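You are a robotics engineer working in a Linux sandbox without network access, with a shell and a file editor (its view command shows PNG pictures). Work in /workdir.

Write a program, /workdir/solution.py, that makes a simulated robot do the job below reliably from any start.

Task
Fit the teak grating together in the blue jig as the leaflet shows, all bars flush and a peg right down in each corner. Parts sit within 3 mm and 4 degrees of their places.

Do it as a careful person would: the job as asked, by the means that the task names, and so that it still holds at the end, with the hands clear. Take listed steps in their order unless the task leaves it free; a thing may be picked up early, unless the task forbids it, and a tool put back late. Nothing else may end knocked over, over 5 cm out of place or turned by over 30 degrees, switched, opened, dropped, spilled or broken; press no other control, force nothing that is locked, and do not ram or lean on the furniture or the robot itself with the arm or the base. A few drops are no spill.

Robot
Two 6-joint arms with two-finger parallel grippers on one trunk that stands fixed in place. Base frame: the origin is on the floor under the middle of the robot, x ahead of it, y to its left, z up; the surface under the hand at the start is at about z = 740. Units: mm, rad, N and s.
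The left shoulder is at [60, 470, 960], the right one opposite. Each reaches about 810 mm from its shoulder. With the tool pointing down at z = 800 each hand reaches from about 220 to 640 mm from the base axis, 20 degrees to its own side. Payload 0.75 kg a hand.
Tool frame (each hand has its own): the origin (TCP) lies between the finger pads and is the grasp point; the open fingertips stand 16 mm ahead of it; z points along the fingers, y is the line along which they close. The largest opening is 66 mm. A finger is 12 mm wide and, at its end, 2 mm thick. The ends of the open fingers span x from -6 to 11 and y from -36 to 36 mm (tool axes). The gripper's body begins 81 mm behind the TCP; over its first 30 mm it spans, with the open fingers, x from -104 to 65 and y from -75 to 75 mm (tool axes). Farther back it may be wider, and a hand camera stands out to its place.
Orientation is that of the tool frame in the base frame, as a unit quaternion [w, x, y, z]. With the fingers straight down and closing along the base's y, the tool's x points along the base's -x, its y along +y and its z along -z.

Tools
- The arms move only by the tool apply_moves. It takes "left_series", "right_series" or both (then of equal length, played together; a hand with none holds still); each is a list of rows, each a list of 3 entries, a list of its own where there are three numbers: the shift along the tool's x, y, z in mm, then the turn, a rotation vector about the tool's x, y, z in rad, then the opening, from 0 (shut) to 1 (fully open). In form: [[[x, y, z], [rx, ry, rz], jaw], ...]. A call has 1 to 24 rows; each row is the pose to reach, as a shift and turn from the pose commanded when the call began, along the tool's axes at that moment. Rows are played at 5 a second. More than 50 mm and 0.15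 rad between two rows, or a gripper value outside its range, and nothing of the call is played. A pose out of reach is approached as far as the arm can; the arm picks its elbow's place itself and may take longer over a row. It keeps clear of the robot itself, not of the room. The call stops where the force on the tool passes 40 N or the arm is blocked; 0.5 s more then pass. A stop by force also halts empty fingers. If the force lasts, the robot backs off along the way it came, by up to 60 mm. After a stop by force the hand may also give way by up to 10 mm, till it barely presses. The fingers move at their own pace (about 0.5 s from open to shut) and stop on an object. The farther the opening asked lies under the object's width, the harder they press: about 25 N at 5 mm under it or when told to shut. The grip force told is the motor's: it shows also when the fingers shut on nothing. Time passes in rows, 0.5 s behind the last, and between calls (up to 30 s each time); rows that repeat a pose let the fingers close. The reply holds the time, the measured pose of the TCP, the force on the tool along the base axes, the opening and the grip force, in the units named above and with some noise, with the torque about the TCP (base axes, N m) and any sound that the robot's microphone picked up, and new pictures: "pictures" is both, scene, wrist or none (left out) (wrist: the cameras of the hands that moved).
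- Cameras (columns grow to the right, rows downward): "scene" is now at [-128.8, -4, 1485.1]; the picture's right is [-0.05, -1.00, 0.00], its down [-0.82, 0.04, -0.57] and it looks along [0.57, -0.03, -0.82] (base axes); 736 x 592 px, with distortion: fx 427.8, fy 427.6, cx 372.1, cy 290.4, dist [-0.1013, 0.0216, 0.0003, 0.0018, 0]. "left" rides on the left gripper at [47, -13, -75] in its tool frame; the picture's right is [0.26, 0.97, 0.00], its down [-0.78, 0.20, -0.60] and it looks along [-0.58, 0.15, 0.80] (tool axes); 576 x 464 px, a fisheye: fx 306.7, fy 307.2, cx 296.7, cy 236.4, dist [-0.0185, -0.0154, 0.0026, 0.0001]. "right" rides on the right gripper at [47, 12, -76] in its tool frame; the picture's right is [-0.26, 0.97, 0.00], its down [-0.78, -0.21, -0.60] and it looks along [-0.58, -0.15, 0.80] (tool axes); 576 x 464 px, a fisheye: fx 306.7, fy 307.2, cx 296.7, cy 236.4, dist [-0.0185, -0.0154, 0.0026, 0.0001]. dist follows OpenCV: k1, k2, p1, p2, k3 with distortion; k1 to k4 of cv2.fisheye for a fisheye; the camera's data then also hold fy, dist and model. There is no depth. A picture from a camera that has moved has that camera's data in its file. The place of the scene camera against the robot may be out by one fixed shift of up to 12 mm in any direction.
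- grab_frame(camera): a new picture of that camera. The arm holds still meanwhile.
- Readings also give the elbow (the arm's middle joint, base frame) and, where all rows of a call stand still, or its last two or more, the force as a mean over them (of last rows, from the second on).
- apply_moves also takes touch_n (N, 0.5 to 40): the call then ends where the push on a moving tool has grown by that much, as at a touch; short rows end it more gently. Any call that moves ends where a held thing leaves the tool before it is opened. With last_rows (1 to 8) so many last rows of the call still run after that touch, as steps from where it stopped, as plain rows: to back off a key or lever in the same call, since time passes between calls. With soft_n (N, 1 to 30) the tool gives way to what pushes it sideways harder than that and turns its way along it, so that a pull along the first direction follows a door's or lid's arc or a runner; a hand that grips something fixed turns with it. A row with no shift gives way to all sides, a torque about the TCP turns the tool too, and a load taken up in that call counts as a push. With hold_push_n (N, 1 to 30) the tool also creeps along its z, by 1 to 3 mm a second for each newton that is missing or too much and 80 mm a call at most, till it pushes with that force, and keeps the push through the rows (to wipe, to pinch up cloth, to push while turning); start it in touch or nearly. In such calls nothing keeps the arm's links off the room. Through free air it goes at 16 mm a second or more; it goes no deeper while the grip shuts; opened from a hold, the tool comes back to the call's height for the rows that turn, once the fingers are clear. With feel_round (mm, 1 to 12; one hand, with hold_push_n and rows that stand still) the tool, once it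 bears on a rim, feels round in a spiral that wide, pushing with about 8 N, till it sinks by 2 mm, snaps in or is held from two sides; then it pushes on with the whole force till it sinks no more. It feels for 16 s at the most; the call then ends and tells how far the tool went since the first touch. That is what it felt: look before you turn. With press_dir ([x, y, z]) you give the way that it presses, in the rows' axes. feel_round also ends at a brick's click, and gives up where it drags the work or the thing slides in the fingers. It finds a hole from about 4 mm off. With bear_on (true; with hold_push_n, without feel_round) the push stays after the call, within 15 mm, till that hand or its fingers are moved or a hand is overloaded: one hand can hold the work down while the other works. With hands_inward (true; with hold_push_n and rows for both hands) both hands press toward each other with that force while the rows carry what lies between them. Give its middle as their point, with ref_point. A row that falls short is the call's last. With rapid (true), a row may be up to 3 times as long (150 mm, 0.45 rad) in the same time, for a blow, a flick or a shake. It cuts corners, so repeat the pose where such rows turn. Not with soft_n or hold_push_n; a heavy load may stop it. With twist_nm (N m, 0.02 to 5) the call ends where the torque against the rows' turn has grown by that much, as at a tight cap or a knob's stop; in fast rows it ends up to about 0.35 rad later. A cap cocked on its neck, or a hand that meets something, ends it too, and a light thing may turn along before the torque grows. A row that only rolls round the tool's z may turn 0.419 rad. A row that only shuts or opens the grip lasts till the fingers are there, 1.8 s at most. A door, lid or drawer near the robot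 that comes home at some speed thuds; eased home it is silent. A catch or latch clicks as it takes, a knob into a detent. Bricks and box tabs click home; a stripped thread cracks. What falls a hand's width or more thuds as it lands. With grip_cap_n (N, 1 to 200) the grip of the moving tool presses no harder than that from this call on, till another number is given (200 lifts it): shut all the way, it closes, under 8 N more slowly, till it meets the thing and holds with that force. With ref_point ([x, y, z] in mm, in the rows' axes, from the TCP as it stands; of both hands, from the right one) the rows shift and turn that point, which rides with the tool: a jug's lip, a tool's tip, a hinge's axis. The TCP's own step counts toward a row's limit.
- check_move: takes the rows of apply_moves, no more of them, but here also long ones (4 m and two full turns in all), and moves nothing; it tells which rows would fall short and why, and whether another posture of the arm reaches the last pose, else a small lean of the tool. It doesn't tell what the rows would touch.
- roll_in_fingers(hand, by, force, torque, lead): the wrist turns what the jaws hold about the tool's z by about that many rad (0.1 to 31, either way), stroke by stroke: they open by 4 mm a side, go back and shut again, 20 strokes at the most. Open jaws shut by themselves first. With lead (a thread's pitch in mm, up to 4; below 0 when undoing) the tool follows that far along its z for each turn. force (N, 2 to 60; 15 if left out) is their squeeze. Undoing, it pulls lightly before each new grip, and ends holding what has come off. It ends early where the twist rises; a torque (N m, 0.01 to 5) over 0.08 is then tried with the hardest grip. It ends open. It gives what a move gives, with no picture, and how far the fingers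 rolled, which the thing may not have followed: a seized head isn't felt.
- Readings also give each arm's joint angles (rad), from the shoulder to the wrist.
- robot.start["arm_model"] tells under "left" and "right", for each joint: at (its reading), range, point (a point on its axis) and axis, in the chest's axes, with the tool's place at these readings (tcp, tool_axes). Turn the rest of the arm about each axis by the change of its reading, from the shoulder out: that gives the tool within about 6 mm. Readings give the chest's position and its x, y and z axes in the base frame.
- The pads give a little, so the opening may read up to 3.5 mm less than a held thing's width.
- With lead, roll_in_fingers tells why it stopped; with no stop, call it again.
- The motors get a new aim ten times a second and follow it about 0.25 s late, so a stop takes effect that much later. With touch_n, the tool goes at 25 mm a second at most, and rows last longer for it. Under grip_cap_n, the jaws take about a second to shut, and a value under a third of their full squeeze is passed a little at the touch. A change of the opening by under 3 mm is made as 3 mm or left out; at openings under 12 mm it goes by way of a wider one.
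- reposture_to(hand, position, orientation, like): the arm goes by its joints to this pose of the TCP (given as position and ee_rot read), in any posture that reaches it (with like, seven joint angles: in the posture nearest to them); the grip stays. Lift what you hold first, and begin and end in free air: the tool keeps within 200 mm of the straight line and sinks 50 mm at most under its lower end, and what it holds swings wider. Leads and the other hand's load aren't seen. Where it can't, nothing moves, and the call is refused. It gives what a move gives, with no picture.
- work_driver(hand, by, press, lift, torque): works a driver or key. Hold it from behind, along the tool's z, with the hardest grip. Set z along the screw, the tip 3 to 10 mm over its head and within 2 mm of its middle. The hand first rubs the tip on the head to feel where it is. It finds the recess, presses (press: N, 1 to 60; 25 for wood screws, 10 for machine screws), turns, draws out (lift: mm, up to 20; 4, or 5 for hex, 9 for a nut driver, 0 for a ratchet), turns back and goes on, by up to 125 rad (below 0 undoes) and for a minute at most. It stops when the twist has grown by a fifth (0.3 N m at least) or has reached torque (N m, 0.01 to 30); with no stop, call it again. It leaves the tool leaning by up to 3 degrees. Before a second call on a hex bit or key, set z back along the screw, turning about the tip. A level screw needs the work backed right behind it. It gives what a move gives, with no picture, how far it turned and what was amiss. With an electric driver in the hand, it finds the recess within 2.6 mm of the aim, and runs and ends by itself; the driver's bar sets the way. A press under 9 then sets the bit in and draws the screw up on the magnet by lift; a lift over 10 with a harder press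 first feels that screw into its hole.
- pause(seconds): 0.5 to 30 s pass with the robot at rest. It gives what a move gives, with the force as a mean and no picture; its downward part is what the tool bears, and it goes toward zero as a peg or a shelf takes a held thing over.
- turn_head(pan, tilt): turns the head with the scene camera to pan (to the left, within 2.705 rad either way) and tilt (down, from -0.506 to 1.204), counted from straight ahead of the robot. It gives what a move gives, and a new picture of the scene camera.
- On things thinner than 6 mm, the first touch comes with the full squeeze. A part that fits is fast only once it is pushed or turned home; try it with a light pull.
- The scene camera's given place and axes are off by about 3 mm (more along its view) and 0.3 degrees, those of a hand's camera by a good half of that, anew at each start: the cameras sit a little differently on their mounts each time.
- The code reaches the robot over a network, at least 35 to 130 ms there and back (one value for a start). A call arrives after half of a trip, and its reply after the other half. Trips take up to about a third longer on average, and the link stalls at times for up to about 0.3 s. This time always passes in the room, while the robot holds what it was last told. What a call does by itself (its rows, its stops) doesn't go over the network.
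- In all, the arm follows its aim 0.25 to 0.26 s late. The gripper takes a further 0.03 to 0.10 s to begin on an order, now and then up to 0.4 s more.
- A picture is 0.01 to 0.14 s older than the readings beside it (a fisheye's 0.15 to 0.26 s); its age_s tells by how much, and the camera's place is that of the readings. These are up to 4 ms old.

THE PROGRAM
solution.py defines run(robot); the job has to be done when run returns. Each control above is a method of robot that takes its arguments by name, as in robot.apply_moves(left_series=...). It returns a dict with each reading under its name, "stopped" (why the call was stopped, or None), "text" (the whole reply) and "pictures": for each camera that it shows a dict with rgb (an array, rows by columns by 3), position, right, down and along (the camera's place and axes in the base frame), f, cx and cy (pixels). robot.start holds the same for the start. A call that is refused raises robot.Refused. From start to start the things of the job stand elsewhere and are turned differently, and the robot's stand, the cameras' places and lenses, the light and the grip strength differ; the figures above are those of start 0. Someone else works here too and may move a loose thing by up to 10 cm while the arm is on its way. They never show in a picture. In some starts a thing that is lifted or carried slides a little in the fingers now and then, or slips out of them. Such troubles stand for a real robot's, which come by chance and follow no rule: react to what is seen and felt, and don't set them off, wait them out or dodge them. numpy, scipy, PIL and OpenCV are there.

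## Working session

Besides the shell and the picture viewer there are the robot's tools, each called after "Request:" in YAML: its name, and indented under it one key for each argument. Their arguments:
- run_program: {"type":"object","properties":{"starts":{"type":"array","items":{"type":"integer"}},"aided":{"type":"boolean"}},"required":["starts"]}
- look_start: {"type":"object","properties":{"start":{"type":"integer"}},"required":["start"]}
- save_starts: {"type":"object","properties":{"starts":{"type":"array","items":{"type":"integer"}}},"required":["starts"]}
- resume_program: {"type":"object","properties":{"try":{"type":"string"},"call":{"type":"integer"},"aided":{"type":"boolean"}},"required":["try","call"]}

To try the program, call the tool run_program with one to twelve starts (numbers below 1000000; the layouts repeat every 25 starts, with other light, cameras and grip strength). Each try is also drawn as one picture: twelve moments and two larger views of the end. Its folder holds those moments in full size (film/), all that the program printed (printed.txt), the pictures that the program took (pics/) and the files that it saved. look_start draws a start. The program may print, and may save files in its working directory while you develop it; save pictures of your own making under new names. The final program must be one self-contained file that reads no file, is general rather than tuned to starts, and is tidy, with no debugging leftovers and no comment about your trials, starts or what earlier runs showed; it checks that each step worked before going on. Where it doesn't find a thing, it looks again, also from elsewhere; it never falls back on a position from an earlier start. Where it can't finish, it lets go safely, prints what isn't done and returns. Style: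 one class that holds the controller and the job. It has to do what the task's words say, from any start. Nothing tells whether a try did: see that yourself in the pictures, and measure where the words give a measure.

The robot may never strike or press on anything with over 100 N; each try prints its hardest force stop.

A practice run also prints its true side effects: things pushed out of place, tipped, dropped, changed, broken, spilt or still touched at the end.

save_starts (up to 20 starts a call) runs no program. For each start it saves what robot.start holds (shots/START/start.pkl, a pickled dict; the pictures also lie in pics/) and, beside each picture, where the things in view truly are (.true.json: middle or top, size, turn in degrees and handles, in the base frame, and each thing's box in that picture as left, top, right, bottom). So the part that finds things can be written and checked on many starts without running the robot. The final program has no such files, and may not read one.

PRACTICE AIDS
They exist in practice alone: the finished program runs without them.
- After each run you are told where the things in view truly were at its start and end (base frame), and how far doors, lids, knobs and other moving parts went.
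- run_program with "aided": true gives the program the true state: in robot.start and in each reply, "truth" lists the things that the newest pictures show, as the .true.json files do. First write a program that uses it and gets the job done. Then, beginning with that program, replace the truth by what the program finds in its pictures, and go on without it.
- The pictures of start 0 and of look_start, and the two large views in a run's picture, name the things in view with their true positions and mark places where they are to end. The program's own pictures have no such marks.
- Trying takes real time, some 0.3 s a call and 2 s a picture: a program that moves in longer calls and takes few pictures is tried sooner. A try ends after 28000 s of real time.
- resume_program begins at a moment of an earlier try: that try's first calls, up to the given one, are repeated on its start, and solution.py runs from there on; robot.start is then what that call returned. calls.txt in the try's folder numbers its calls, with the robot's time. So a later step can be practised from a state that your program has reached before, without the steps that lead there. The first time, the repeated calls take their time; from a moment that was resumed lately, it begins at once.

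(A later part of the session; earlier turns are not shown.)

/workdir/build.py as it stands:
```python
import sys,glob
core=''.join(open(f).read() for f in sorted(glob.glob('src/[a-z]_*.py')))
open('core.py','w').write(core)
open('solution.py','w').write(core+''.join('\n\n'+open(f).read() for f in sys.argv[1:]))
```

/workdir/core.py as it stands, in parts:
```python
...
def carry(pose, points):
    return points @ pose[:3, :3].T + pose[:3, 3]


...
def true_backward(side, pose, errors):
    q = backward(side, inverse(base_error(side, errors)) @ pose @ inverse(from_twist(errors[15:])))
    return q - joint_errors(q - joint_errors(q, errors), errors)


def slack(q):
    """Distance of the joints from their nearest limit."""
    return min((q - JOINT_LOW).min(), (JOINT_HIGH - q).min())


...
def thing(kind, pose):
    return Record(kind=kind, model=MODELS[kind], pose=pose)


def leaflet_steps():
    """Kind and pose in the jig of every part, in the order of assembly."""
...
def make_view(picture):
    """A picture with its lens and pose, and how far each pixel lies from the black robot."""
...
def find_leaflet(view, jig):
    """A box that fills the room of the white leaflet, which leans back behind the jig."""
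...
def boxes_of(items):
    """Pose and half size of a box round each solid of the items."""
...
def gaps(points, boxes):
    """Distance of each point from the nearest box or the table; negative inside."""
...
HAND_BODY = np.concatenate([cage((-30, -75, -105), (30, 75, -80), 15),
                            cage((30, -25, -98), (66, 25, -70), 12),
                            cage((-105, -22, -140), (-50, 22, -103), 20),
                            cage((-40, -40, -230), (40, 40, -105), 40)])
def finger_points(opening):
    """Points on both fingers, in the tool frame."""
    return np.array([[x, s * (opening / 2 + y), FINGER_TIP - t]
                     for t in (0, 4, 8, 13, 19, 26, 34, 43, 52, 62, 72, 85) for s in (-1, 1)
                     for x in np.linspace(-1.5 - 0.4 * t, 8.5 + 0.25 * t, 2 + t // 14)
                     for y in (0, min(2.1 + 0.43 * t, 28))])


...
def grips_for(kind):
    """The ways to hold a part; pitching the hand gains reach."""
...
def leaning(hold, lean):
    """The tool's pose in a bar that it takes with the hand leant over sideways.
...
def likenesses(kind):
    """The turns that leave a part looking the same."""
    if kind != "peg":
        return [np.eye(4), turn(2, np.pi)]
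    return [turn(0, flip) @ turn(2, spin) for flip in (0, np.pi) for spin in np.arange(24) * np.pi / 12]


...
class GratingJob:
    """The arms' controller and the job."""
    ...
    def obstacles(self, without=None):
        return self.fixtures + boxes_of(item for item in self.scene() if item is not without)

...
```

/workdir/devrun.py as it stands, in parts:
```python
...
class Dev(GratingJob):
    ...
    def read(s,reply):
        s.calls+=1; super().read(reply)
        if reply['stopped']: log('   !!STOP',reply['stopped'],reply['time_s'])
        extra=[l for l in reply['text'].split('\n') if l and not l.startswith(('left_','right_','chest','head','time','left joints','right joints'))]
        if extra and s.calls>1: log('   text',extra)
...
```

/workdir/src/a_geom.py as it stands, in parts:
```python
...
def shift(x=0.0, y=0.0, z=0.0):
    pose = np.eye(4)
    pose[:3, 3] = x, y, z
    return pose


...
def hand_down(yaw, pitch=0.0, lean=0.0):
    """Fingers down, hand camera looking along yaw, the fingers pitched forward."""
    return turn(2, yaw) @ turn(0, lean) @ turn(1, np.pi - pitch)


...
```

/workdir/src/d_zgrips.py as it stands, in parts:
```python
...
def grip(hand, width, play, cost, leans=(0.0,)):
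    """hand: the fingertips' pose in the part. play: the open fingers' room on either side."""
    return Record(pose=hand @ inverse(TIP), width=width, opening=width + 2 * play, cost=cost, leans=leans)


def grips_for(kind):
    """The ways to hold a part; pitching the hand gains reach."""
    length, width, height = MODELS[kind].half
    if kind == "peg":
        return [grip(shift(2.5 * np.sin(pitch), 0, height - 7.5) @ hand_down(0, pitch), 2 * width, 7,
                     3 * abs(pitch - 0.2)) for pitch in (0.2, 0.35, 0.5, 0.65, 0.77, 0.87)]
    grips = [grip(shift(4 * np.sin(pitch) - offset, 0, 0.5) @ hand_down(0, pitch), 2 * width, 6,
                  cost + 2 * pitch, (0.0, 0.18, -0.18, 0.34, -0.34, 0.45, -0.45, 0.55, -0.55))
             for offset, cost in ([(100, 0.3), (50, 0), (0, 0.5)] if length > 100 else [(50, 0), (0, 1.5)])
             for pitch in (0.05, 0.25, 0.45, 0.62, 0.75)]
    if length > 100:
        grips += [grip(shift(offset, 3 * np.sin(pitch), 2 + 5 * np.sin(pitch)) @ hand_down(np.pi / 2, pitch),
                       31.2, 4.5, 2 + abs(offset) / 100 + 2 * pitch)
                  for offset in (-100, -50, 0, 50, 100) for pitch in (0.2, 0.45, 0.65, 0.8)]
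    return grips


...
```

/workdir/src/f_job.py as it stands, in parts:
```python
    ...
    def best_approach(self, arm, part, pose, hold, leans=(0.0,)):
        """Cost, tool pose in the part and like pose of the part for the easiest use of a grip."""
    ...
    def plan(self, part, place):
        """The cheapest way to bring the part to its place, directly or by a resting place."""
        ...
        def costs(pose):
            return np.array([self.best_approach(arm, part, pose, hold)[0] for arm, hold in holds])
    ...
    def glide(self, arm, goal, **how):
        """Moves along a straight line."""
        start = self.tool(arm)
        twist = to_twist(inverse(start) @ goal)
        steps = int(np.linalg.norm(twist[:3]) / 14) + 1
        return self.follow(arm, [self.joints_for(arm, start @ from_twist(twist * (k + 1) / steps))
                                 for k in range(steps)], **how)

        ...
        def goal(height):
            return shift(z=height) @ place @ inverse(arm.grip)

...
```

```bash
cd /workdir && cat src/e_arm.py src/f_job.py devlib.py devrun.py t11.py
```

```text
# ---------------------------------------------------------------------------- the job

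POSE_SPREAD = np.array([0.7, 0.7, 0.7, 0.003, 0.003, 0.003])
COARSE, MEDIUM, FINE = (24, 16, 10, 6, 4, 3), (12, 8, 5, 3, 3), (6, 4, 3)
# How far above its place a part first meets what guides it.
ENGAGEMENT = {"long frame rail": 8, "long bearer": 8, "short frame rail": 10, "cross slat": 10, "peg": 20}
# Views of the jig and the pegs: aim ahead of and aside from the jig, yaw, pitch, height.
SURVEY = ((-40, 0, 0, 0.05, 150), (-110, 150, 0.8, -0.25, 150), (0, 60, 0.7, 0.3, 85),
          (-40, 0, -0.8, 0.3, 85), (-160, 50, -0.7, -0.3, 140))


class GratingJob:
    """The arms' controller and the job."""

    def __init__(self, robot):
        self.robot = robot
        self.arms = [Record(name=name, side=side, jaw=FULL_OPENING, command=None, held=None,
                            lag=np.zeros((2, 6)), mount=from_twist(CAMERA_MOUNT[name]),
                            errors=np.zeros(len(CALIBRATION_SPREAD)), sightings=[],
                            covariance=np.diag(CALIBRATION_SPREAD ** 2), correction=np.eye(4))
                     for name, side in (("left", 1), ("right", -1))]
        self.jig = None
        self.loose, self.fitted, self.fixtures = [], [], []
        self.read(robot.start)

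    # ------------------------------------------------------------------------ moving

    def read(self, reply):
        self.reply = reply
        for arm in self.arms:
            w, x, y, z = reply[arm.name + "_ee_rot"]
            pose = shift(*reply[arm.name + "_position"])
            pose[:3, :3] = Rotation.from_quat([x, y, z, w]).as_matrix()
            arm.q, arm.opening = backward(arm.side, pose), reply[arm.name + "_width"]

    @staticmethod
    def tool(arm, q=None):
        """Where the tool truly is, or would be at the readings q."""
        return arm.correction @ true_forward(arm.side, arm.q if q is None else q, arm.errors)

    @staticmethod
    def joints_for(arm, pose):
        return true_backward(arm.side, inverse(arm.correction) @ pose, arm.errors)

    def reset_command(self, arm):
        """Makes the commanded pose known again, just where the arm stands."""
        arm.command = np.clip(arm.q + resting_lag(arm.q), JOINT_LOW, JOINT_HIGH)
        pose = forward(arm.side, arm.command)
        x, y, z, w = Rotation.from_matrix(pose[:3, :3]).as_quat().tolist()
        self.read(self.robot.reposture_to(hand=arm.name, position=pose[:3, 3].tolist(),
                                          orientation=[w, x, y, z],
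                                          like=self.reply[arm.name + "_joint angles"]))

    def play(self, arm, commands, speed=1.0, rest=1, picture=False):
        """Commands the joints through these angles; False if the robot stopped the move."""
        rows, last = [], arm.command
        for command in np.clip(commands, JOINT_LOW, JOINT_HIGH):
            probe = difference(forward(arm.side, last + (command - last) / 10), forward(arm.side, last))
            count = int(max(np.linalg.norm(probe[:3]) / 4.0, np.linalg.norm(probe[3:]) / 0.012,
                            abs(command - last).max() / 0.16) / speed) + 1
            rows += list(np.linspace(last, command, count + 1)[1:])
            last = command
        rows += [last] * rest
        while rows:
            batch, rows = rows[:24], rows[24:]
            origin = inverse(forward(arm.side, arm.command))
            twists = [to_twist(origin @ forward(arm.side, q)).tolist() for q in batch]
            series = [[twist[:3], twist[3:], arm.jaw / FULL_OPENING] for twist in twists]
            self.read(self.robot.apply_moves(**{arm.name + "_series": series},
                                             pictures="wrist" if picture and not rows else "none"))
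            arm.command = batch[-1]
            if self.reply["stopped"]:
                self.reset_command(arm)
                return False
        return True

    def follow(self, arm, path, **how):
        """Takes the joints' readings along the path, leading each joint by its friction."""
        commands, here = [], arm.q
        for q in path:
            moving, rising = abs(q - here) > 0.001, (q > here).astype(int)
            lag = np.where(moving, (friction_lag(q) + arm.lag)[rising, range(6)], resting_lag(q))
            if not commands and abs(here + lag - arm.command).max() > 0.015:
                commands.append(here + lag)
            commands.append(np.where(moving, q, here) + lag)
            here = np.where(moving, q, here)
        done = self.play(arm, commands, **how)
        short = np.clip(here - arm.q, -0.008, 0.008)
        arm.lag[rising[moving], moving] += 0.5 * short[moving]
        return done

    def move(self, arm, *poses, **how):
        arm.lag[:] = 0
        return self.follow(arm, [self.joints_for(arm, pose) for pose in poses], **how)

    def obstacles(self, without=None):
        return self.fixtures + boxes_of(item for item in self.scene() if item is not without)

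    def travel(self, arm, goal, **how):
        """Moves through free air, by the flattest route that keeps hand and load clear."""
        arm.correction = np.eye(4)
        start, boxes = self.tool(arm), self.obstacles(arm.held)
        points = np.r_[finger_points(arm.opening), HAND_BODY]
        if arm.held:
            points = np.r_[points, carry(arm.grip, cage(-arm.held.model.half, arm.held.model.half, 15))]
        wanted = min(18, *(gaps(carry(pose, points), boxes).min() - 4 for pose in (start, goal)))
        best, most = None, -np.inf
        for rise, retreat in ((0, 0), (25, 0), (25, 50), (60, 30), (25, 110), (70, 110), (40, 180),
                              (120, 60), (120, 180)):
            poses = route(arm.side, start, goal, rise, retreat)
            room = min(gaps(carry(pose, points), boxes).min() for pose in poses)
            room += 1000 * min(0, *(slack(self.joints_for(arm, pose)) + 0.02 for pose in poses))
            if room > most:
                best, most = poses, room
            if room >= wanted:
                break
        return most > min(0, wanted) and self.move(arm, *best, rest=2, **how)

    def park(self, arm):
        pose = shift(300, 480 * arm.side, 1020) @ hand_down(0)
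        return np.linalg.norm(self.tool(arm)[:3, 3] - pose[:3, 3]) < 50 or self.travel(arm, pose)

    # ------------------------------------------------------------------------ seeing

    def scene(self):
        return ([self.jig] if self.jig else []) + self.fitted + self.loose

    def hand_view(self, arm):
        """A picture from the arm at rest, posed by the arm's readings."""
        if arm.name not in self.reply.get("pictures", {}):
            self.play(arm, [arm.command], rest=0, picture=True)
        view = make_view(self.reply["pictures"][arm.name])
        view.pose = self.tool(arm) @ arm.mount
        return view

    @staticmethod
    def camera_model(arm, q):
        return lambda errors: true_forward(arm.side, q, errors) @ arm.mount

    def camera_freedom(self, arm, view):
        """How far the camera may lie from where the calibration has it."""
        slope = jacobian(self.camera_model(arm, arm.q), arm.errors)
        return freedom(view, slope @ arm.covariance @ slope.T + np.diag(POSE_SPREAD ** 2),
                       shift(*view.pose[:3, 3]))

    def calibrate(self, arm):
        """Fits the arm's errors to all its sightings of the jig."""
        for _ in range(3):
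            normal = np.diag(CALIBRATION_SPREAD ** -2)
            pull = -normal @ arm.errors
            for q, pose, weight in arm.sightings:
                camera = self.camera_model(arm, q)
                slope = jacobian(camera, arm.errors)
                normal = normal + slope.T @ weight @ slope
                pull = pull + slope.T @ weight @ difference(pose, camera(arm.errors))
            arm.covariance = np.linalg.inv(normal)
            arm.errors = arm.errors + arm.covariance @ pull

    def sight_jig(self, arm):
        """Finds the camera's pose from the jig and adds that to the calibration."""
        view = self.hand_view(arm)
        guess = view.pose
        for tilt in ((0, 0), (0.08, 0), (-0.08, 0), (0, 0.08), (0, -0.08)):
            view.pose = guess @ from_twist([0, 0, 0, *tilt, 0])
            reaches = (10, 6, 4, 3) if len(arm.sightings) > 2 else (30, 24, 16, 12, 8, 5, 3, 3)
            information = fit(view, self.scene(), [self.jig], [self.camera_freedom(arm, view)], reaches)
            if self.jig.met > 80 and agreement(self.jig) > 0.6:
                spread = np.linalg.inv(information + 1e-6 * np.eye(6)) + np.diag(POSE_SPREAD ** 2)
                arm.sightings.append((arm.q, view.pose, np.linalg.inv(spread)))
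                self.calibrate(arm)
                return view
        return None

    def viewpoint(self, arm, target, yaw, pitch, height):
        """A tool pose in reach whose camera looks at the target; yaw counts from the arm's line."""
        outward = unit((target - shoulder(arm.side)) * [1, 1, 0])
        pose = hand_down(heading(outward) + yaw, pitch)
        camera = pose @ arm.mount
        pose[:3, 3] = target - camera[:3, 3] + (height + camera[2, 3]) * camera[:3, 2] / camera[2, 2]
        for _ in range(40):
            if slack(self.joints_for(arm, pose)) > 0.1:
                break
            pose[:3, 3] -= 10 * outward
        return pose

    def survey(self):
        """Finds the jig and the bars from above, calibrates both arms and finds the pegs."""
        for arm in self.arms:
            arm.mount, _ = fit_mount(self.reply["pictures"][arm.name] if False else self.robot.start["pictures"][arm.name], arm.mount, arm.opening)
            self.reset_command(arm)
            self.park(arm)
        view = make_view(self.robot.grab_frame(camera="scene")["pictures"]["scene"])
        self.jig = find_jig(view)
        self.fixtures = [find_leaflet(view, self.jig)]
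        self.loose = find_bars(view, [kind for kind, _ in leaflet_steps() if kind != "peg"], [self.jig])
        views = []
        for arm in self.arms:
            for ahead, aside, yaw, pitch, height in SURVEY:
                target = self.jig.pose[:3, 3] + [ahead, aside * arm.side, 0]
                self.travel(arm, self.viewpoint(arm, target, yaw * arm.side, pitch, height), picture=True)
                views.append(self.sight_jig(arm))
            self.park(arm)
        self.loose += find_pegs([view for view in views if view], self.scene())[:4]

    def measure_load(self, arm, view, reaches):
        """Finds how the part lies between the jaws, whose faces it must be flat against."""
        part, tool = arm.held, self.tool(arm)
        part.pose = tool @ arm.nominal
        free = freedom(part, arm.grip_spread, tool @ TIP)
        free.twist = to_twist(inverse(TIP) @ arm.grip @ inverse(arm.nominal) @ TIP)
        part.pose = tool @ arm.grip
        fit(view, self.scene(), [part], [free], reaches)
        arm.grip = inverse(tool) @ part.pose

    def look(self, arm, reaches=COARSE, freedoms=()):
        """Updates the hand's pose, its load and the loose parts near it from one picture."""
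        view = self.hand_view(arm)
        if arm.held:
            self.measure_load(arm, view, reaches)
        near = [item for item in self.scene() if item is not arm.held and
                np.linalg.norm(item.pose[:3, 3] - view.pose[:3, 3])
                < 200 + np.linalg.norm(item.model.slabs[0, 0])]
        slides = [resting(item, 6, 0.05) for item in near
                  if any(item is part for part in self.loose) and all(item is not f.item for f in freedoms)]
        fit(view, self.scene(), near, [self.camera_freedom(arm, view), *freedoms, *slides], reaches)
        for free in slides:
            if agreement(free.item) < 0.5:
                free.item.pose = free.start
        arm.correction = view.pose @ inverse(self.camera_model(arm, arm.q)(arm.errors))
        if arm.held:
            arm.held.pose = self.tool(arm) @ arm.grip
        return view

    # ------------------------------------------------------------------------ planning

    def strain(self, arm, pose, opening, boxes):
        """A cost for putting the tool there; infinite if it is out of reach or would collide."""
        if pose[2, 2] > -0.5:
            return np.inf
        q, above = (true_backward(arm.side, shift(z=z) @ pose, arm.errors) for z in (0, 40))
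        room = min(slack(q), slack(above))
        if room < 0.02:
            return np.inf
        fingers = gaps(carry(pose, finger_points(opening)), boxes).min()
        body = gaps(carry(pose, HAND_BODY), boxes).min()
        if fingers < 0.8 or body < 6:
            return np.inf
        shortfalls = 1 - np.array([room / 0.12, q[4] / 0.55, fingers / 4, body / 15])
        return np.maximum(shortfalls, 0) @ [4, 10, 2.5, 3] + 0.3 * abs(q[5])

    def best_approach(self, arm, part, pose, hold, leans=(0.0,)):
        """Cost, tool pose in the part and like pose of the part for the easiest use of a grip."""
        boxes = self.obstacles(part) + boxes_of([thing(part.kind, pose)])
        best = np.inf, None, None
        for lean in leans:
            if 16 * abs(lean) >= best[0] or abs(lean) * hold.width > 11:
                break
            tool = leaning(hold, lean)
            for like in likenesses(part.kind):
                if abs((pose @ like)[2, 1]) < 0.2:
                    cost = 16 * abs(lean) + self.strain(arm, pose @ like @ tool, hold.opening, boxes)
                    if cost < best[0]:
                        best = cost, like @ tool, pose @ like
        return best

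    def resting_places(self, kind):
        """Where a part can be set down for another grip or the other hand."""
        if kind == "peg":
            spots = [shift(x, 168, PLATE + PEG_LENGTH / 2) for x in (0, 50, -50)]
        elif kind.startswith("long"):
            spots = [shift(0, y, PLATE + 8 + BAR_HEIGHT / 2) for y in (50, 0)]
        else:
            spots = [shift(x, 81, PLATE + 1.5 * BAR_HEIGHT) for x in (0, 40, -40)]
        return [self.jig.pose @ spot for spot in spots]

    def plan(self, part, place):
        """The cheapest way to bring the part to its place, directly or by a resting place."""
        holds = [(arm, hold) for arm in self.arms for hold in grips_for(part.kind)]
        takes = [self.best_approach(arm, part, part.pose, hold, hold.leans) for arm, hold in holds]
        taking = np.array([hold.cost + take[0] for (_, hold), take in zip(holds, takes)])

        def costs(pose):
            return np.array([self.best_approach(arm, part, pose, hold)[0] for arm, hold in holds])
        putting = costs(place)
        options = [(taking + putting, place)]
        if options[0][0].min() > 8:
            for spot in self.resting_places(part.kind):
                there = costs(spot)
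                onward = (there + putting + [hold.cost for _, hold in holds]).min()
                options.append((taking + there + onward + 4, spot))
        total, goal = min(options, key=lambda option: option[0].min())
        best = total.argmin()
        return Record(cost=total[best], arm=holds[best][0], hold=holds[best][1], tool=takes[best][1],
                      like=inverse(part.pose) @ takes[best][2] if takes[best][1] is not None else None,
                      goal=goal, final=goal is place, part=part)

    # ------------------------------------------------------------------------ handling

    def set_jaw(self, arm, opening, **how):
        arm.jaw = opening
        self.play(arm, [arm.command], **how)

    def glide(self, arm, goal, **how):
        """Moves along a straight line."""
        start = self.tool(arm)
        twist = to_twist(inverse(start) @ goal)
        steps = int(np.linalg.norm(twist[:3]) / 14) + 1
        return self.follow(arm, [self.joints_for(arm, start @ from_twist(twist * (k + 1) / steps))
                                 for k in range(steps)], **how)

    def miss(self, arm, goal, points):
        """How far the points (tool frame) would miss sideways if the shoulder now lowered them."""
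        wanted, q = carry(goal, points), arm.q.copy()
        lever = np.linalg.norm((wanted.mean(0) - shoulder(arm.side))[:2])
        for _ in range(3):
            error = carry(self.tool(arm, q), points) - wanted
            q[1] += error[:, 2].mean() / lever
        return np.linalg.norm(error * [1, 1, 0.3], axis=1).max()

    def aim(self, arm, goal, points, height, tolerance, tries=8):
        """Sets the arm so that the shoulder alone will lower the tool by height to the goal."""
        target = self.joints_for(arm, goal)
        lever = np.linalg.norm((goal[:3, 3] - shoulder(arm.side))[:2])
        target[1] -= height / lever
        for _ in range(tries):
            above = (carry(self.tool(arm), points) - carry(goal, points))[:, 2].mean()
            level = 0.4 * height < above < height + 3
            if level and self.miss(arm, goal, points) < tolerance:
                return True
            self.follow(arm, [np.where([0, level, 0, 0, 0, 0], arm.q, target)])
        return False

    def lower(self, arm, goal, press=0.0, **how):
        """Lowers the tool to the goal's height by the shoulder, and press further."""
        lever = np.linalg.norm((goal[:3, 3] - shoulder(arm.side))[:2])
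        above = self.tool(arm)[2, 3] - goal[2, 3]
        command = arm.q + resting_lag(arm.q)
        command[1] = arm.q[1] + friction_lag(arm.q)[1, 1] + (above + press) / lever
        return self.play(arm, np.linspace(arm.command, command, 3)[1:], **how)

    def take(self, plan):
        """Picks the part up; False if it is not where it was thought to be or is not held."""
        arm, part, hold = plan.arm, plan.part, plan.hold
        arm.jaw = FULL_OPENING
        if not self.travel(arm, shift(z=50) @ part.pose @ plan.tool, picture=True):
            return False
        self.look(arm)
        if agreement(part) < 0.5:
            return False
        arm.jaw = hold.opening
        self.glide(arm, shift(z=18) @ part.pose @ plan.tool, picture=True)
        self.look(arm, FINE)
        if agreement(part) < 0.5:
            return False
        goal, tips = part.pose @ plan.tool, TIP[None, :3, 3]
        self.aim(arm, shift(z=9) @ goal, tips, 7, 1.5, 4)
        self.glide(arm, shift(z=1) @ goal)
        for _ in range(3):
            error = difference(self.tool(arm) @ TIP, goal @ TIP)
            if np.linalg.norm(error[:2]) < 2 and error[2] < 1.2:
                break
            self.follow(arm, [np.where([0, error[2] < 1.2, 0, 0, 0, 0], arm.q, self.joints_for(arm, goal))])
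        part.pose = part.pose @ plan.like
        self.set_jaw(arm, 0)
        if abs(arm.opening - hold.width) > 5:
            return False
        arm.held, arm.nominal = part, inverse(hold.pose)
        found = to_twist(inverse(TIP) @ inverse(self.tool(arm)) @ part.pose @ hold.pose @ TIP)
        arm.grip = arm.nominal = TIP @ from_twist(found * [1, 0, 1, 0, 1, 0]) @ inverse(TIP) @ arm.nominal
        arm.grip_spread = [2, 0.4, 2, 0.008, 0.03, 0.008]
        self.glide(arm, shift(z=40) @ self.tool(arm), picture=True)
        self.look(arm)
        return agreement(part) > 0.5

    def put(self, plan):
        """Steers the held part into its place and lets go; False if it would not go in."""
        arm, part = plan.arm, plan.part
        plan.hold = Record(**{**vars(plan.hold), "pose": inverse(arm.grip)})
        _, _, place = self.best_approach(arm, part, plan.goal, plan.hold)
        if place is None:
            place = min((plan.goal @ like for like in likenesses(part.kind)),
                        key=lambda pose: -slack(self.joints_for(arm, pose @ inverse(arm.grip))))
        depth = ENGAGEMENT[part.kind] if plan.final else 0

        def goal(height):
            return shift(z=height) @ place @ inverse(arm.grip)

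        def points():
            return carry(arm.grip, ends(part.kind))
        self.travel(arm, goal(depth + 25), picture=True)
        self.look(arm)
        for _ in range(4):
            self.aim(arm, goal(depth + 8), points(), 5, 1.5, 3)
            for _ in range(3):
                self.aim(arm, goal(depth), points(), 4.5, 0.8)
                self.look(arm, FINE)
                if self.miss(arm, goal(depth), points()) < 1.0:
                    break
            self.lower(arm, goal(depth), 6)
            self.note("engaged", plan, place)
            self.glide(arm, goal(-6), picture=True)
            self.look(arm, MEDIUM)
            self.note("down", plan, place)
            proud = (carry(part.pose, ends(part.kind)) - carry(place, ends(part.kind)))[:, 2].max()
            if proud < max(depth - 3, 2):
                break
            self.glide(arm, goal(depth + 14), picture=True)
            self.look(arm, MEDIUM)
        self.follow(arm, [arm.q])
        self.set_jaw(arm, plan.hold.opening)
        arm.held, part.pose = None, place
        self.glide(arm, shift(z=20) @ self.tool(arm))
        arm.jaw = FULL_OPENING
        self.glide(arm, shift(z=30) @ self.tool(arm), picture=True)
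        self.look(arm, MEDIUM, [freedom(part, [2, 2, 4, 0.02, 0.03, 0.02])])
        self.note("left", plan, place)
        return place

    def note(self, *args):
        pass

    def install(self, kind, place):
        for _ in range(5):
            plans = [self.plan(part, place) for part in self.loose if part.kind == kind]
            plan = min(plans, key=lambda option: option.cost)
            if not np.isfinite(plan.cost):
                return False
            self.park(self.arms[plan.arm is self.arms[0]])
            if not self.take(plan):
                return False
            pose = self.put(plan)
            if plan.final:
                plan.part.pose = pose
                self.loose = [part for part in self.loose if part is not plan.part]
                self.fitted.append(plan.part)
                return True
        return False

    def run(self):
        self.survey()
        for kind, place in leaflet_steps():
            if not self.install(kind, self.jig.pose @ place):
                print("Not done:", kind)
                break
        for arm in self.arms:
            self.park(arm)


def run(robot):
    GratingJob(robot).run()
import pickle
np.set_printoptions(linewidth=200,suppress=True,precision=1)
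LOG=open('log.txt','w')
def log(*a): print(*a,file=LOG,flush=True)
def tw(t): return np.r_[t[:3],np.degrees(t[3:])]
def overlay(view,scene,items,name=None):
    im=cv2.resize(view.rgb[...,::-1].astype(np.uint8),None,fx=1.5,fy=1.5,interpolation=cv2.INTER_CUBIC)
    for it in items:
        c=outline(view,scene,it,4)
        if c is None: continue
        seek_edges(view,c,3); off=((c.seen-c.pixel)*c.normal).sum(1)
        for u,o,k in zip(c.pixel,off,c.found):
            cv2.circle(im,tuple((((u+.5)*1.5-.5)*16).astype(int).tolist()),16,(0,255,0) if k and abs(o)<.8 else (0,255,255) if k else (0,0,255),-1,cv2.LINE_AA,4)
    im=cv2.rotate(im,cv2.ROTATE_180) if view.fisheye else im
    if name: cv2.putText(im,name,(5,20),0,.7,(0,255,255),2); cv2.imwrite(name+'.jpg',im)
    return im
MOVES=[]
class Dev(GratingJob):
    n=0; calls=0
    def read(s,reply):
        s.calls+=1; super().read(reply)
        if reply['stopped']: log('   !!STOP',reply['stopped'],reply['time_s'])
        extra=[l for l in reply['text'].split('\n') if l and not l.startswith(('left_','right_','chest','head','time','left joints','right joints'))]
        if extra and s.calls>1: log('   text',extra)
    def follow(s,arm,path,**k):
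        q0=arm.q; r=super().follow(arm,path,**k); MOVES.append((arm.name,q0,path[-2] if len(path)>1 else q0,path[-1],arm.command,arm.q,len(path),s.phase,arm.held is not None)); return r
    phase=''
    def look(s,arm,*a,**k):
        c0=s.tool(arm); g0=arm.held and arm.grip; v=super().look(arm,*a,**k); s.n+=1; name=f'l{s.n:03d}'
        overlay(v,s.scene(),[i for i in s.scene() if np.linalg.norm(i.pose[:3,3]-v.pose[:3,3])<380],name)
        p=s.cur.part if s.cur else None
        log('   ',name,f"t{s.reply['time_s']:.0f}",'cam',tw(difference(s.tool(arm),c0)),f'jig {s.jig.met}/{s.jig.in_sight}',p and f'part {p.met}/{p.in_sight}',tw(to_twist(inverse(TIP)@arm.grip@inverse(g0)@TIP)) if arm.held else '',s.truth(p) if p else '')
        return v
    cur=None
    def truth(s,p):
        T=[t for t in s.reply.get('truth',[]) if p.kind in t['name']]
        if not T: return ''
        t=min(T,key=lambda t:np.linalg.norm(t['centre']-p.pose[:3,3])); return f"T{t['centre']} {t['yaw']} {t['tilt']}"
    def aim(s,arm,goal,points,height,tol,*a):
        s.phase='aim'; s.ms=[]; r=super().aim(arm,goal,points,height,tol,*a); s.phase=''
        log('    aim',tol,r,np.array(s.ms),'h',round((carry(s.tool(arm),points)-carry(goal,points))[:,2].mean(),1)); return r
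    ms=[]
    def miss(s,*a):
        m=super().miss(*a); s.ms.append(m); return m
    def take(s,plan):
        s.cur=plan; h=plan.hold.pose@TIP; q=s.joints_for(plan.arm,plan.part.pose@plan.tool)
        log('TAKE',plan.part.kind,plan.part.pose[:3,3],plan.arm.name,'final' if plan.final else 'STAGE','cost',round(plan.cost,1),'at',h[:3,3],'pitch',round(np.arccos(-h[2,2]),2),'w',plan.hold.width,'lean',round((plan.part.pose@plan.tool)[2,1],2),'call',s.calls)
        r=super().take(plan); log('  took',r,'opening',plan.arm.opening); return r
    def note(s,tag,plan,place):
        a=plan.arm; pose=s.tool(a)@a.grip if a.held else plan.part.pose; e=ends(plan.part.kind)
        log('  ',tag,(carry(pose,e)-carry(place,e)).ravel(),'F',s.reply[a.name+'_force'],'lag',(a.command-a.q)*1000)
def run(robot):
    J=Dev(robot)
    try: J.run()
    finally: pickle.dump(MOVES,open('moves.pkl','wb'))
from core import *
import pickle,time,sys
from lay import layout
np.set_printoptions(linewidth=200,suppress=True,precision=1)
for s in map(int,sys.argv[1:]):
    D=pickle.load(open(f'runs/009_start{s}/data.pkl','rb')); v=make_view(D['scene'])
    J=GratingJob(Record(start=D['start'])); J.jig=thing('jig',D['jig']); J.fixtures=[find_leaflet(v,J.jig)]
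    for a,b in zip(J.arms,D['arms']): a.errors=b.errors.copy(); a.errors[6:9]*=[1.8,1.35,1]
    try: J.loose=[thing(k,p) for k,p in pickle.load(open(f'/tmp/loose{s}.pkl','rb'))]
    except OSError:
        J.loose=find_bars(v,[k for k,_ in leaflet_steps()[:10]],[J.jig]); V=[]
        for d in D['views']: w=make_view(d['P']); w.pose=d['pose']; V.append(w)
        J.loose+=find_pegs(V,J.scene())[:4]; pickle.dump([(t.kind,t.pose) for t in J.loose],open(f'/tmp/loose{s}.pkl','wb'))
    t=time.time(); out=[]
    for kind,place in leaflet_steps():
        place=J.jig.pose@place; o=''
        for k in range(3):
            plan=min([J.plan(p,place) for p in J.loose if p.kind==kind],key=lambda p:p.cost)
            if not np.isfinite(plan.cost): o+='FAIL'; break
            h=plan.hold.pose@TIP; lean=(plan.part.pose@plan.tool)[2,1]
            o+=f"{plan.arm.name[0].upper()}{'t' if plan.hold.width==31.2 else ''}{abs(h[0,3]):.0f}/{np.arccos(-h[2,2]):.2f}"+(f"l{abs(lean):.2f}" if abs(lean)>.05 else '')+f"({plan.cost:.0f})"
            plan.part.pose=plan.goal
            if plan.final: break
            o+='>'
        plan.part.pose=place; J.loose=[p for p in J.loose if p is not plan.part]; J.fitted.append(plan.part); out.append(o)
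    print(s,J.jig.pose[:2,3].round(),f'{time.time()-t:.0f}s',' '.join(out[:4]),'|',' '.join(out[4:10]),'|',' '.join(out[10:]),flush=True)
```

View /workdir/start0/pics/000_scene.png

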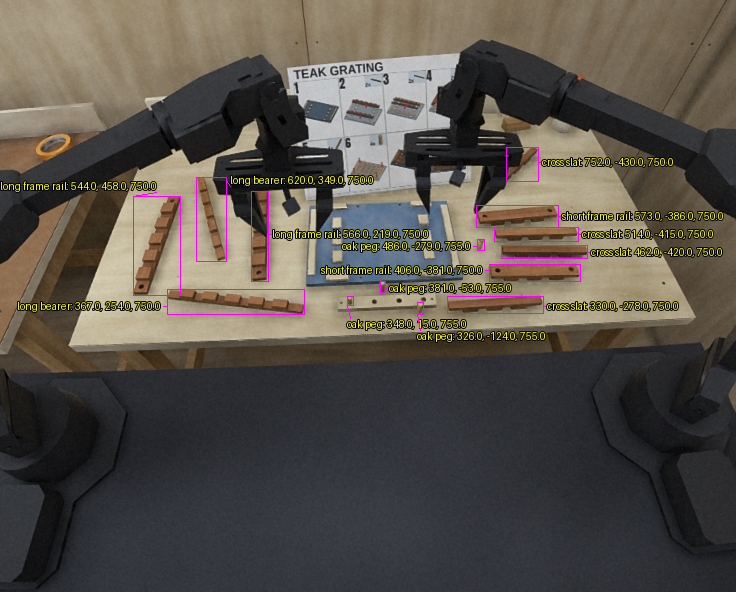

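```bash
cd /workdir && cat lay.py; ls runs; ls runs/013*; python t11.py 0 1 8
```

```text
import json,glob,sys
def layout(s):
    T={}
    for f in glob.glob(f'shots/{s}/pics/*.true.json'):
        for t in json.load(open(f))['things']: T[(t['name'],tuple(t['centre']))]=t
    return [t for k,t in sorted(T.items())]
if __name__=='__main__':
  for s in range(12):
    print(s,'; '.join(f"{''.join(w[0] for w in t['name'].split())} {t['centre'][0]:.0f},{t['centre'][1]:.0f}"+(f"/{t['yaw']:.0f}" if 'peg' not in t['name'] or t['tilt'] else '')+('L' if t['tilt'] else '') for t in layout(s)))
002_start1
003_start0
004_start0
005_start0
005_start2
006_start0
007_start0
008_start1
009_start0
009_start1
009_start10
009_start11
009_start2
009_start3
009_start4
009_start5
009_start6
009_start7
009_start8
009_start9
010_start0
011_start0
012_start0
013_start0
D.pkl
calls.txt
film
film.png
log.txt
pics
printed.txt
solution.py
0 [516. -58.] 24s L100/0.05(9)>R47/0.75(4) L49/0.25(1) Lt100/0.45(7) L48/0.45(2) | R50/0.05(6)>L50/0.05(2) R50/0.05(2) R50/0.05(8)>L49/0.25(3) R49/0.25(1) R50/0.05(1) R49/0.25l0.33(9) | FAIL R0/0.20(2) R0/0.20(6)>L0/0.20(2) R0/0.20(2)
1 [ 479. -105.] 22s L100/0.05(6)>R50/0.05(1) L49/0.25(1) L47/0.75(4) L48/0.45(2) | R49/0.25(3) R50/0.05l0.33(8) R50/0.05(2) R50/0.05(1) R50/0.05(1) R49/0.25(3) | FAIL R0/0.20(2) L0/0.20(2) FAIL
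8 [580.  89.] 22s Lt100/0.45(7) L50/0.05(0) L99/0.25(4) L50/0.05(0) | R48/0.45(7)>L50/0.05(2) R49/0.25(5) R48/0.45(7)>L50/0.05(2) R48/0.45(6)>L50/0.05(1) L48/0.45l0.18(8) FAIL | FAIL FAIL L0/0.20(2) L0/0.20(6)>R0/0.20(2)
```

```bash
cd /workdir && python lay.py && cat > t12.py <<'E'
from core import *
import pickle,time,sys
np.set_printoptions(linewidth=200,suppress=True,precision=2)
s=0
D=pickle.load(open(f'runs/009_start{s}/data.pkl','rb')); v=make_view(D['scene'])
J=GratingJob(Record(start=D['start'])); J.jig=thing('jig',D['jig']); J.fixtures=[find_leaflet(v,J.jig)]
J.fitted=[thing(k,J.jig.pose@p) for k,p in leaflet_steps()[:10]]
J.loose=[thing(k,p) for k,p in pickle.load(open(f'/tmp/loose{s}.pkl','rb')) if k=='peg']
for pose in [J.jig.pose@leaflet_steps()[10][1],J.loose[0].pose]:
  print(pose[:3,3])
  boxes=J.obstacles(J.loose[0])+boxes_of([thing('peg',pose)])
  for arm in J.arms:
    for hold in grips_for('peg'):
        best=[]
        for like in likenesses('peg')[:24]:
            T=pose@like@leaning(hold,0)
            q=true_backward(arm.side,T,arm.errors)
            best.append((slack(q),gaps(carry(T,finger_points(hold.opening)),boxes).min(),gaps(carry(T,HAND_BODY),boxes).min(),q[4],(pose@like)[2,1],T[2,2]))
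        print(arm.name,hold.cost,np.array(max(best)))
E
python t12.py
```

```text
0 cs 330,-278/-89; cs 462,-420/-93; cs 514,-415/-90; cs 752,-430/-46; lb 367,254/80; lb 620,349/20; lfr 544,458/178; lfr 566,219/5; op 326,-124; op 348,15; op 381,-53; op 486,-279; sfr 406,-381/-91; sfr 573,-386/-85
1 cs 277,-472/-80; cs 464,-442/75; cs 577,-469/85; cs 626,-448/-88; lb 495,97/4; lb 525,356/32; lfr 445,177/-2; lfr 448,233/1; op 258,-52; op 283,28; op 324,-239; op 334,-57/-90L; sfr 379,-463/-96; sfr 685,-346/97
2 cs 375,-439/88; cs 377,-147/94; cs 520,-304/84; cs 718,-204/105; lb 527,207/-5; lb 581,469/-13; lfr 550,280/0; lfr 584,338/-5; op 371,-4; op 415,-174; op 430,-117; op 434,115; sfr 438,-300/-89; sfr 602,-357/-102
3 cs 314,-240/87; cs 460,-419/-100; cs 569,-267/177; cs 573,-408/-76; lb 511,350/5; lb 546,146/-1; lfr 457,453/1; lfr 566,265/-174; op 306,-83; op 331,118; op 359,120; op 384,-128; sfr 389,-354/-87; sfr 709,-373/-91
4 cs 401,-241/-88; cs 522,-313/-85; cs 641,-387/-98; cs 743,-321/-87; lb 549,215/-1; lb 591,176/178; lfr 510,276/-4; lfr 681,466/162; op 358,43; op 369,-15; op 372,129; op 444,9; sfr 452,-360/-88; sfr 579,-415/-85
5 cs 343,-243/-95; cs 457,-261/-90; cs 555,-371/-73; cs 580,-228/8; lb 554,474/-19; lb 568,249/-169; lfr 499,327/0; lfr 506,384/0; op 304,127; op 328,78; op 358,149; op 375,-33; sfr 398,-297/-93; sfr 654,-391/-81
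6 cs 260,-81/-88; cs 480,-251/-95; cs 533,-215/-95; cs 592,-259/-101; lb 503,305/5; lb 519,540/-11; lfr 457,444/0; lfr 470,371/-2; op 268,222; op 317,73; op 318,260; op 343,18; sfr 360,-343/-130; sfr 667,-315/-93
7 cs 374,-237/-107; cs 507,-366/-95; cs 562,-309/-88; cs 700,-292/-77; lb 593,446/176; lb 597,202/1; lfr 526,340/-2; lfr 657,264/0; op 350,-89; op 374,-13; op 423,216; op 444,72; sfr 451,-298/-92; sfr 611,-377/-88
8 cs 397,-168/88; cs 508,-230/-90; cs 570,-289/-88; cs 735,-257/89; lb 497,518/-177; lb 574,297/-6; lfr 505,439/0; lfr 560,384/-1; op 338,96; op 349,181; op 364,-27; op 425,185; sfr 466,-255/-89; sfr 642,-207/-107
9 cs 323,-282/-97; cs 452,-294/-93; cs 495,-246/88; cs 692,-337/107; lb 457,251/-4; lb 522,554/-150; lfr 455,330/0; lfr 499,414/0; op 303,183; op 307,148; op 309,39; op 310,10; sfr 401,-268/-94; sfr 588,-243/-77
10 cs 286,-445/-90; cs 432,-342/-167; cs 454,-490/88; cs 704,-355/19; lb 494,323/-12; lb 503,105/-4; lfr 421,243/3; lfr 459,177/1; op 266,-9; op 271,-70; op 321,-80; op 327,-176/-90L; sfr 353,-532/-87; sfr 583,-474/20
11 cs 299,-352/-91; cs 429,-367/-93; cs 513,-496/-76; cs 724,-441/-85; lb 470,147/-175; lb 514,314/-25; lfr 457,205/0; lfr 529,426/3; op 296,-103; op 328,-228; op 368,12; op 391,-124; sfr 361,-374/-98; sfr 591,-339/-89
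[597.4   73.37 767.  ]
left 0.0 [-0.16  1.51 65.94  1.59 -0.   -0.98]
left 0.4499999999999999 [ 0.03  0.79 57.47  1.1   0.   -0.94]
left 0.8999999999999999 [ 0.2   0.1  49.41  0.73  0.   -0.88]
left 1.35 [ 0.28 -0.53 34.41  0.44  0.   -0.8 ]
left 1.7100000000000002 [ 0.28 -0.98 21.88  0.45 -0.   -0.72]
left 2.01 [ 0.28 -1.32 40.39  0.43  0.   -0.64]
right 0.0 [-0.16  1.51 65.94  1.41 -0.   -0.98]
right 0.4499999999999999 [-0.16  0.79 61.59  1.79  0.   -0.94]
right 0.8999999999999999 [-0.16  0.1  56.67  1.87  0.   -0.88]
right 1.35 [-0.17 -0.53 23.69  2.21  0.   -0.8 ]
right 1.7100000000000002 [-0.19 -0.98 12.96  2.31  0.   -0.72]
right 2.01 [-0.14 -1.32 11.22  0.54 -0.   -0.64]
[382.01 -50.48 755.  ]
left 0.0 [ 0.2   4.81 63.94  1.06 -0.   -0.98]
left 0.4499999999999999 [ 0.32  4.33 53.36  0.77 -0.   -0.94]
left 0.8999999999999999 [ 0.38  5.74 39.41  0.54 -0.   -0.88]
left 1.35 [ 0.38  3.83 31.68  0.52 -0.   -0.8 ]
left 1.7100000000000002 [ 0.37  7.   14.68  0.51  0.   -0.72]
left 2.01 [ 0.38  3.84 27.55  0.5  -0.   -0.64]
right 0.0 [ 0.5   6.6  65.94  0.77 -0.   -0.98]
right 0.4499999999999999 [ 0.52  5.   53.36  0.68 -0.   -0.94]
right 0.8999999999999999 [ 0.5   7.   39.82  0.74 -0.   -0.88]
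right 1.35 [ 0.49  7.   39.8   0.74 -0.   -0.8 ]
right 1.7100000000000002 [ 0.47  7.   39.81  0.78 -0.   -0.72]
right 2.01 [ 0.51  5.26 19.58  0.63 -0.   -0.64]
```

```bash
cd /workdir && python - <<'E'
import re
p='src/d_zgrips.py'; s=open(p).read()
s=s.replace("grip(shift(2.5 * np.sin(pitch), 0, height - 7.5) @ hand_down(0, pitch), 2 * width, 7,","grip(shift(z=height - 9) @ hand_down(0, pitch), 2 * width, 7,")
open(p,'w').write(s)
p='src/f_job.py'; s=open(p).read()
s=s.replace("putting = costs(place)","putting = costs(shift(z=5 * (part.kind == \"peg\")) @ place)")
s=s.replace("self.best_approach(arm, part, plan.goal, plan.hold)","self.best_approach(arm, part, shift(z=5 * (part.kind == \"peg\")) @ plan.goal, plan.hold)")
s=s.replace("self.glide(arm, goal(-6), picture=True)","self.glide(arm, goal(4 if part.kind == \"peg\" and plan.final else -6), picture=True)")
s=s.replace('self.reply["pictures"][arm.name] if False else ','')
open(p,'w').write(s)
E
python build.py devlib.py devrun.py && python t11.py 0 1 8 10 | cut -d'|' -f3
```

```text
 L0/0.50(1) R0/0.20(0) L0/0.20(0) R0/0.20(0)
 L0/0.35(1) R0/0.20(0) R0/0.20(0) FAIL
 L0/0.35(1) R0/0.77(5) L0/0.20(0) L0/0.50(2)
 L0/0.35(1) R0/0.20(0) R0/0.20(0) FAIL
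```

Request:
run_program:
  starts: [2]

```text
start 2: the program ran to its end; ended at 765 s after 482 calls; force stops 0; side effects: none; picture: runs/014_start2/film.png
truly, at the start (base frame, mm): long frame rail middle [584.0, 338.0, 750.0], turned -5.0 degrees; long bearer middle [527.0, 207.0, 750.0], turned -5.0 degrees; long bearer middle [581.0, 469.0, 750.0], turned -13.0 degrees; long frame rail middle [550.0, 280.0, 750.0], turned 0.0 degrees; short frame rail middle [438.0, -300.0, 750.0], turned -89.0 degrees; cross slat middle [377.0, -147.0, 750.0], turned 94.0 degrees; cross slat middle [520.0, -304.0, 750.0], turned 84.0 degrees; cross slat middle [375.0, -439.0, 750.0], turned 88.0 degrees; cross slat middle [718.0, -204.0, 750.0], turned 105.0 degrees; short frame rail middle [602.0, -357.0, 750.0], turned -102.0 degrees; oak peg middle [434.0, 115.0, 755.0], turned -166.0 degrees; oak peg middle [371.0, -4.0, 755.0], turned -138.0 degrees; oak peg middle [430.0, -117.0, 755.0], turned -39.0 degrees; oak peg middle [415.0, -174.0, 755.0], turned -52.0 degrees
truly, at the end (base frame, mm): long frame rail middle [646.0, -10.0, 762.0], turned -90.0 degrees; long bearer middle [540.0, -10.0, 762.0], turned -90.0 degrees; long bearer middle [590.0, -10.0, 762.0], turned -90.0 degrees; long frame rail middle [484.0, -10.0, 762.0], turned -90.0 degrees; short frame rail middle [565.0, -141.0, 762.0], turned -180.0 degrees; cross slat middle [565.0, 65.0, 762.0], turned 180.0 degrees; cross slat middle [565.0, 15.0, 762.0], turned 180.0 degrees; cross slat middle [565.0, -34.0, 762.0], turned 0.0 degrees; cross slat middle [718.0, -204.0, 750.0], turned 105.0 degrees; short frame rail middle [565.0, 121.0, 762.0], turned 0.0 degrees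; oak peg middle [434.0, 115.0, 755.0], turned -166.0 degrees; oak peg middle [371.0, -4.0, 755.0], turned -138.0 degrees; oak peg middle [430.0, -117.0, 755.0], turned -39.0 degrees; oak peg middle [415.0, -174.0, 755.0], turned -52.0 degrees
Not done: cross slat
```

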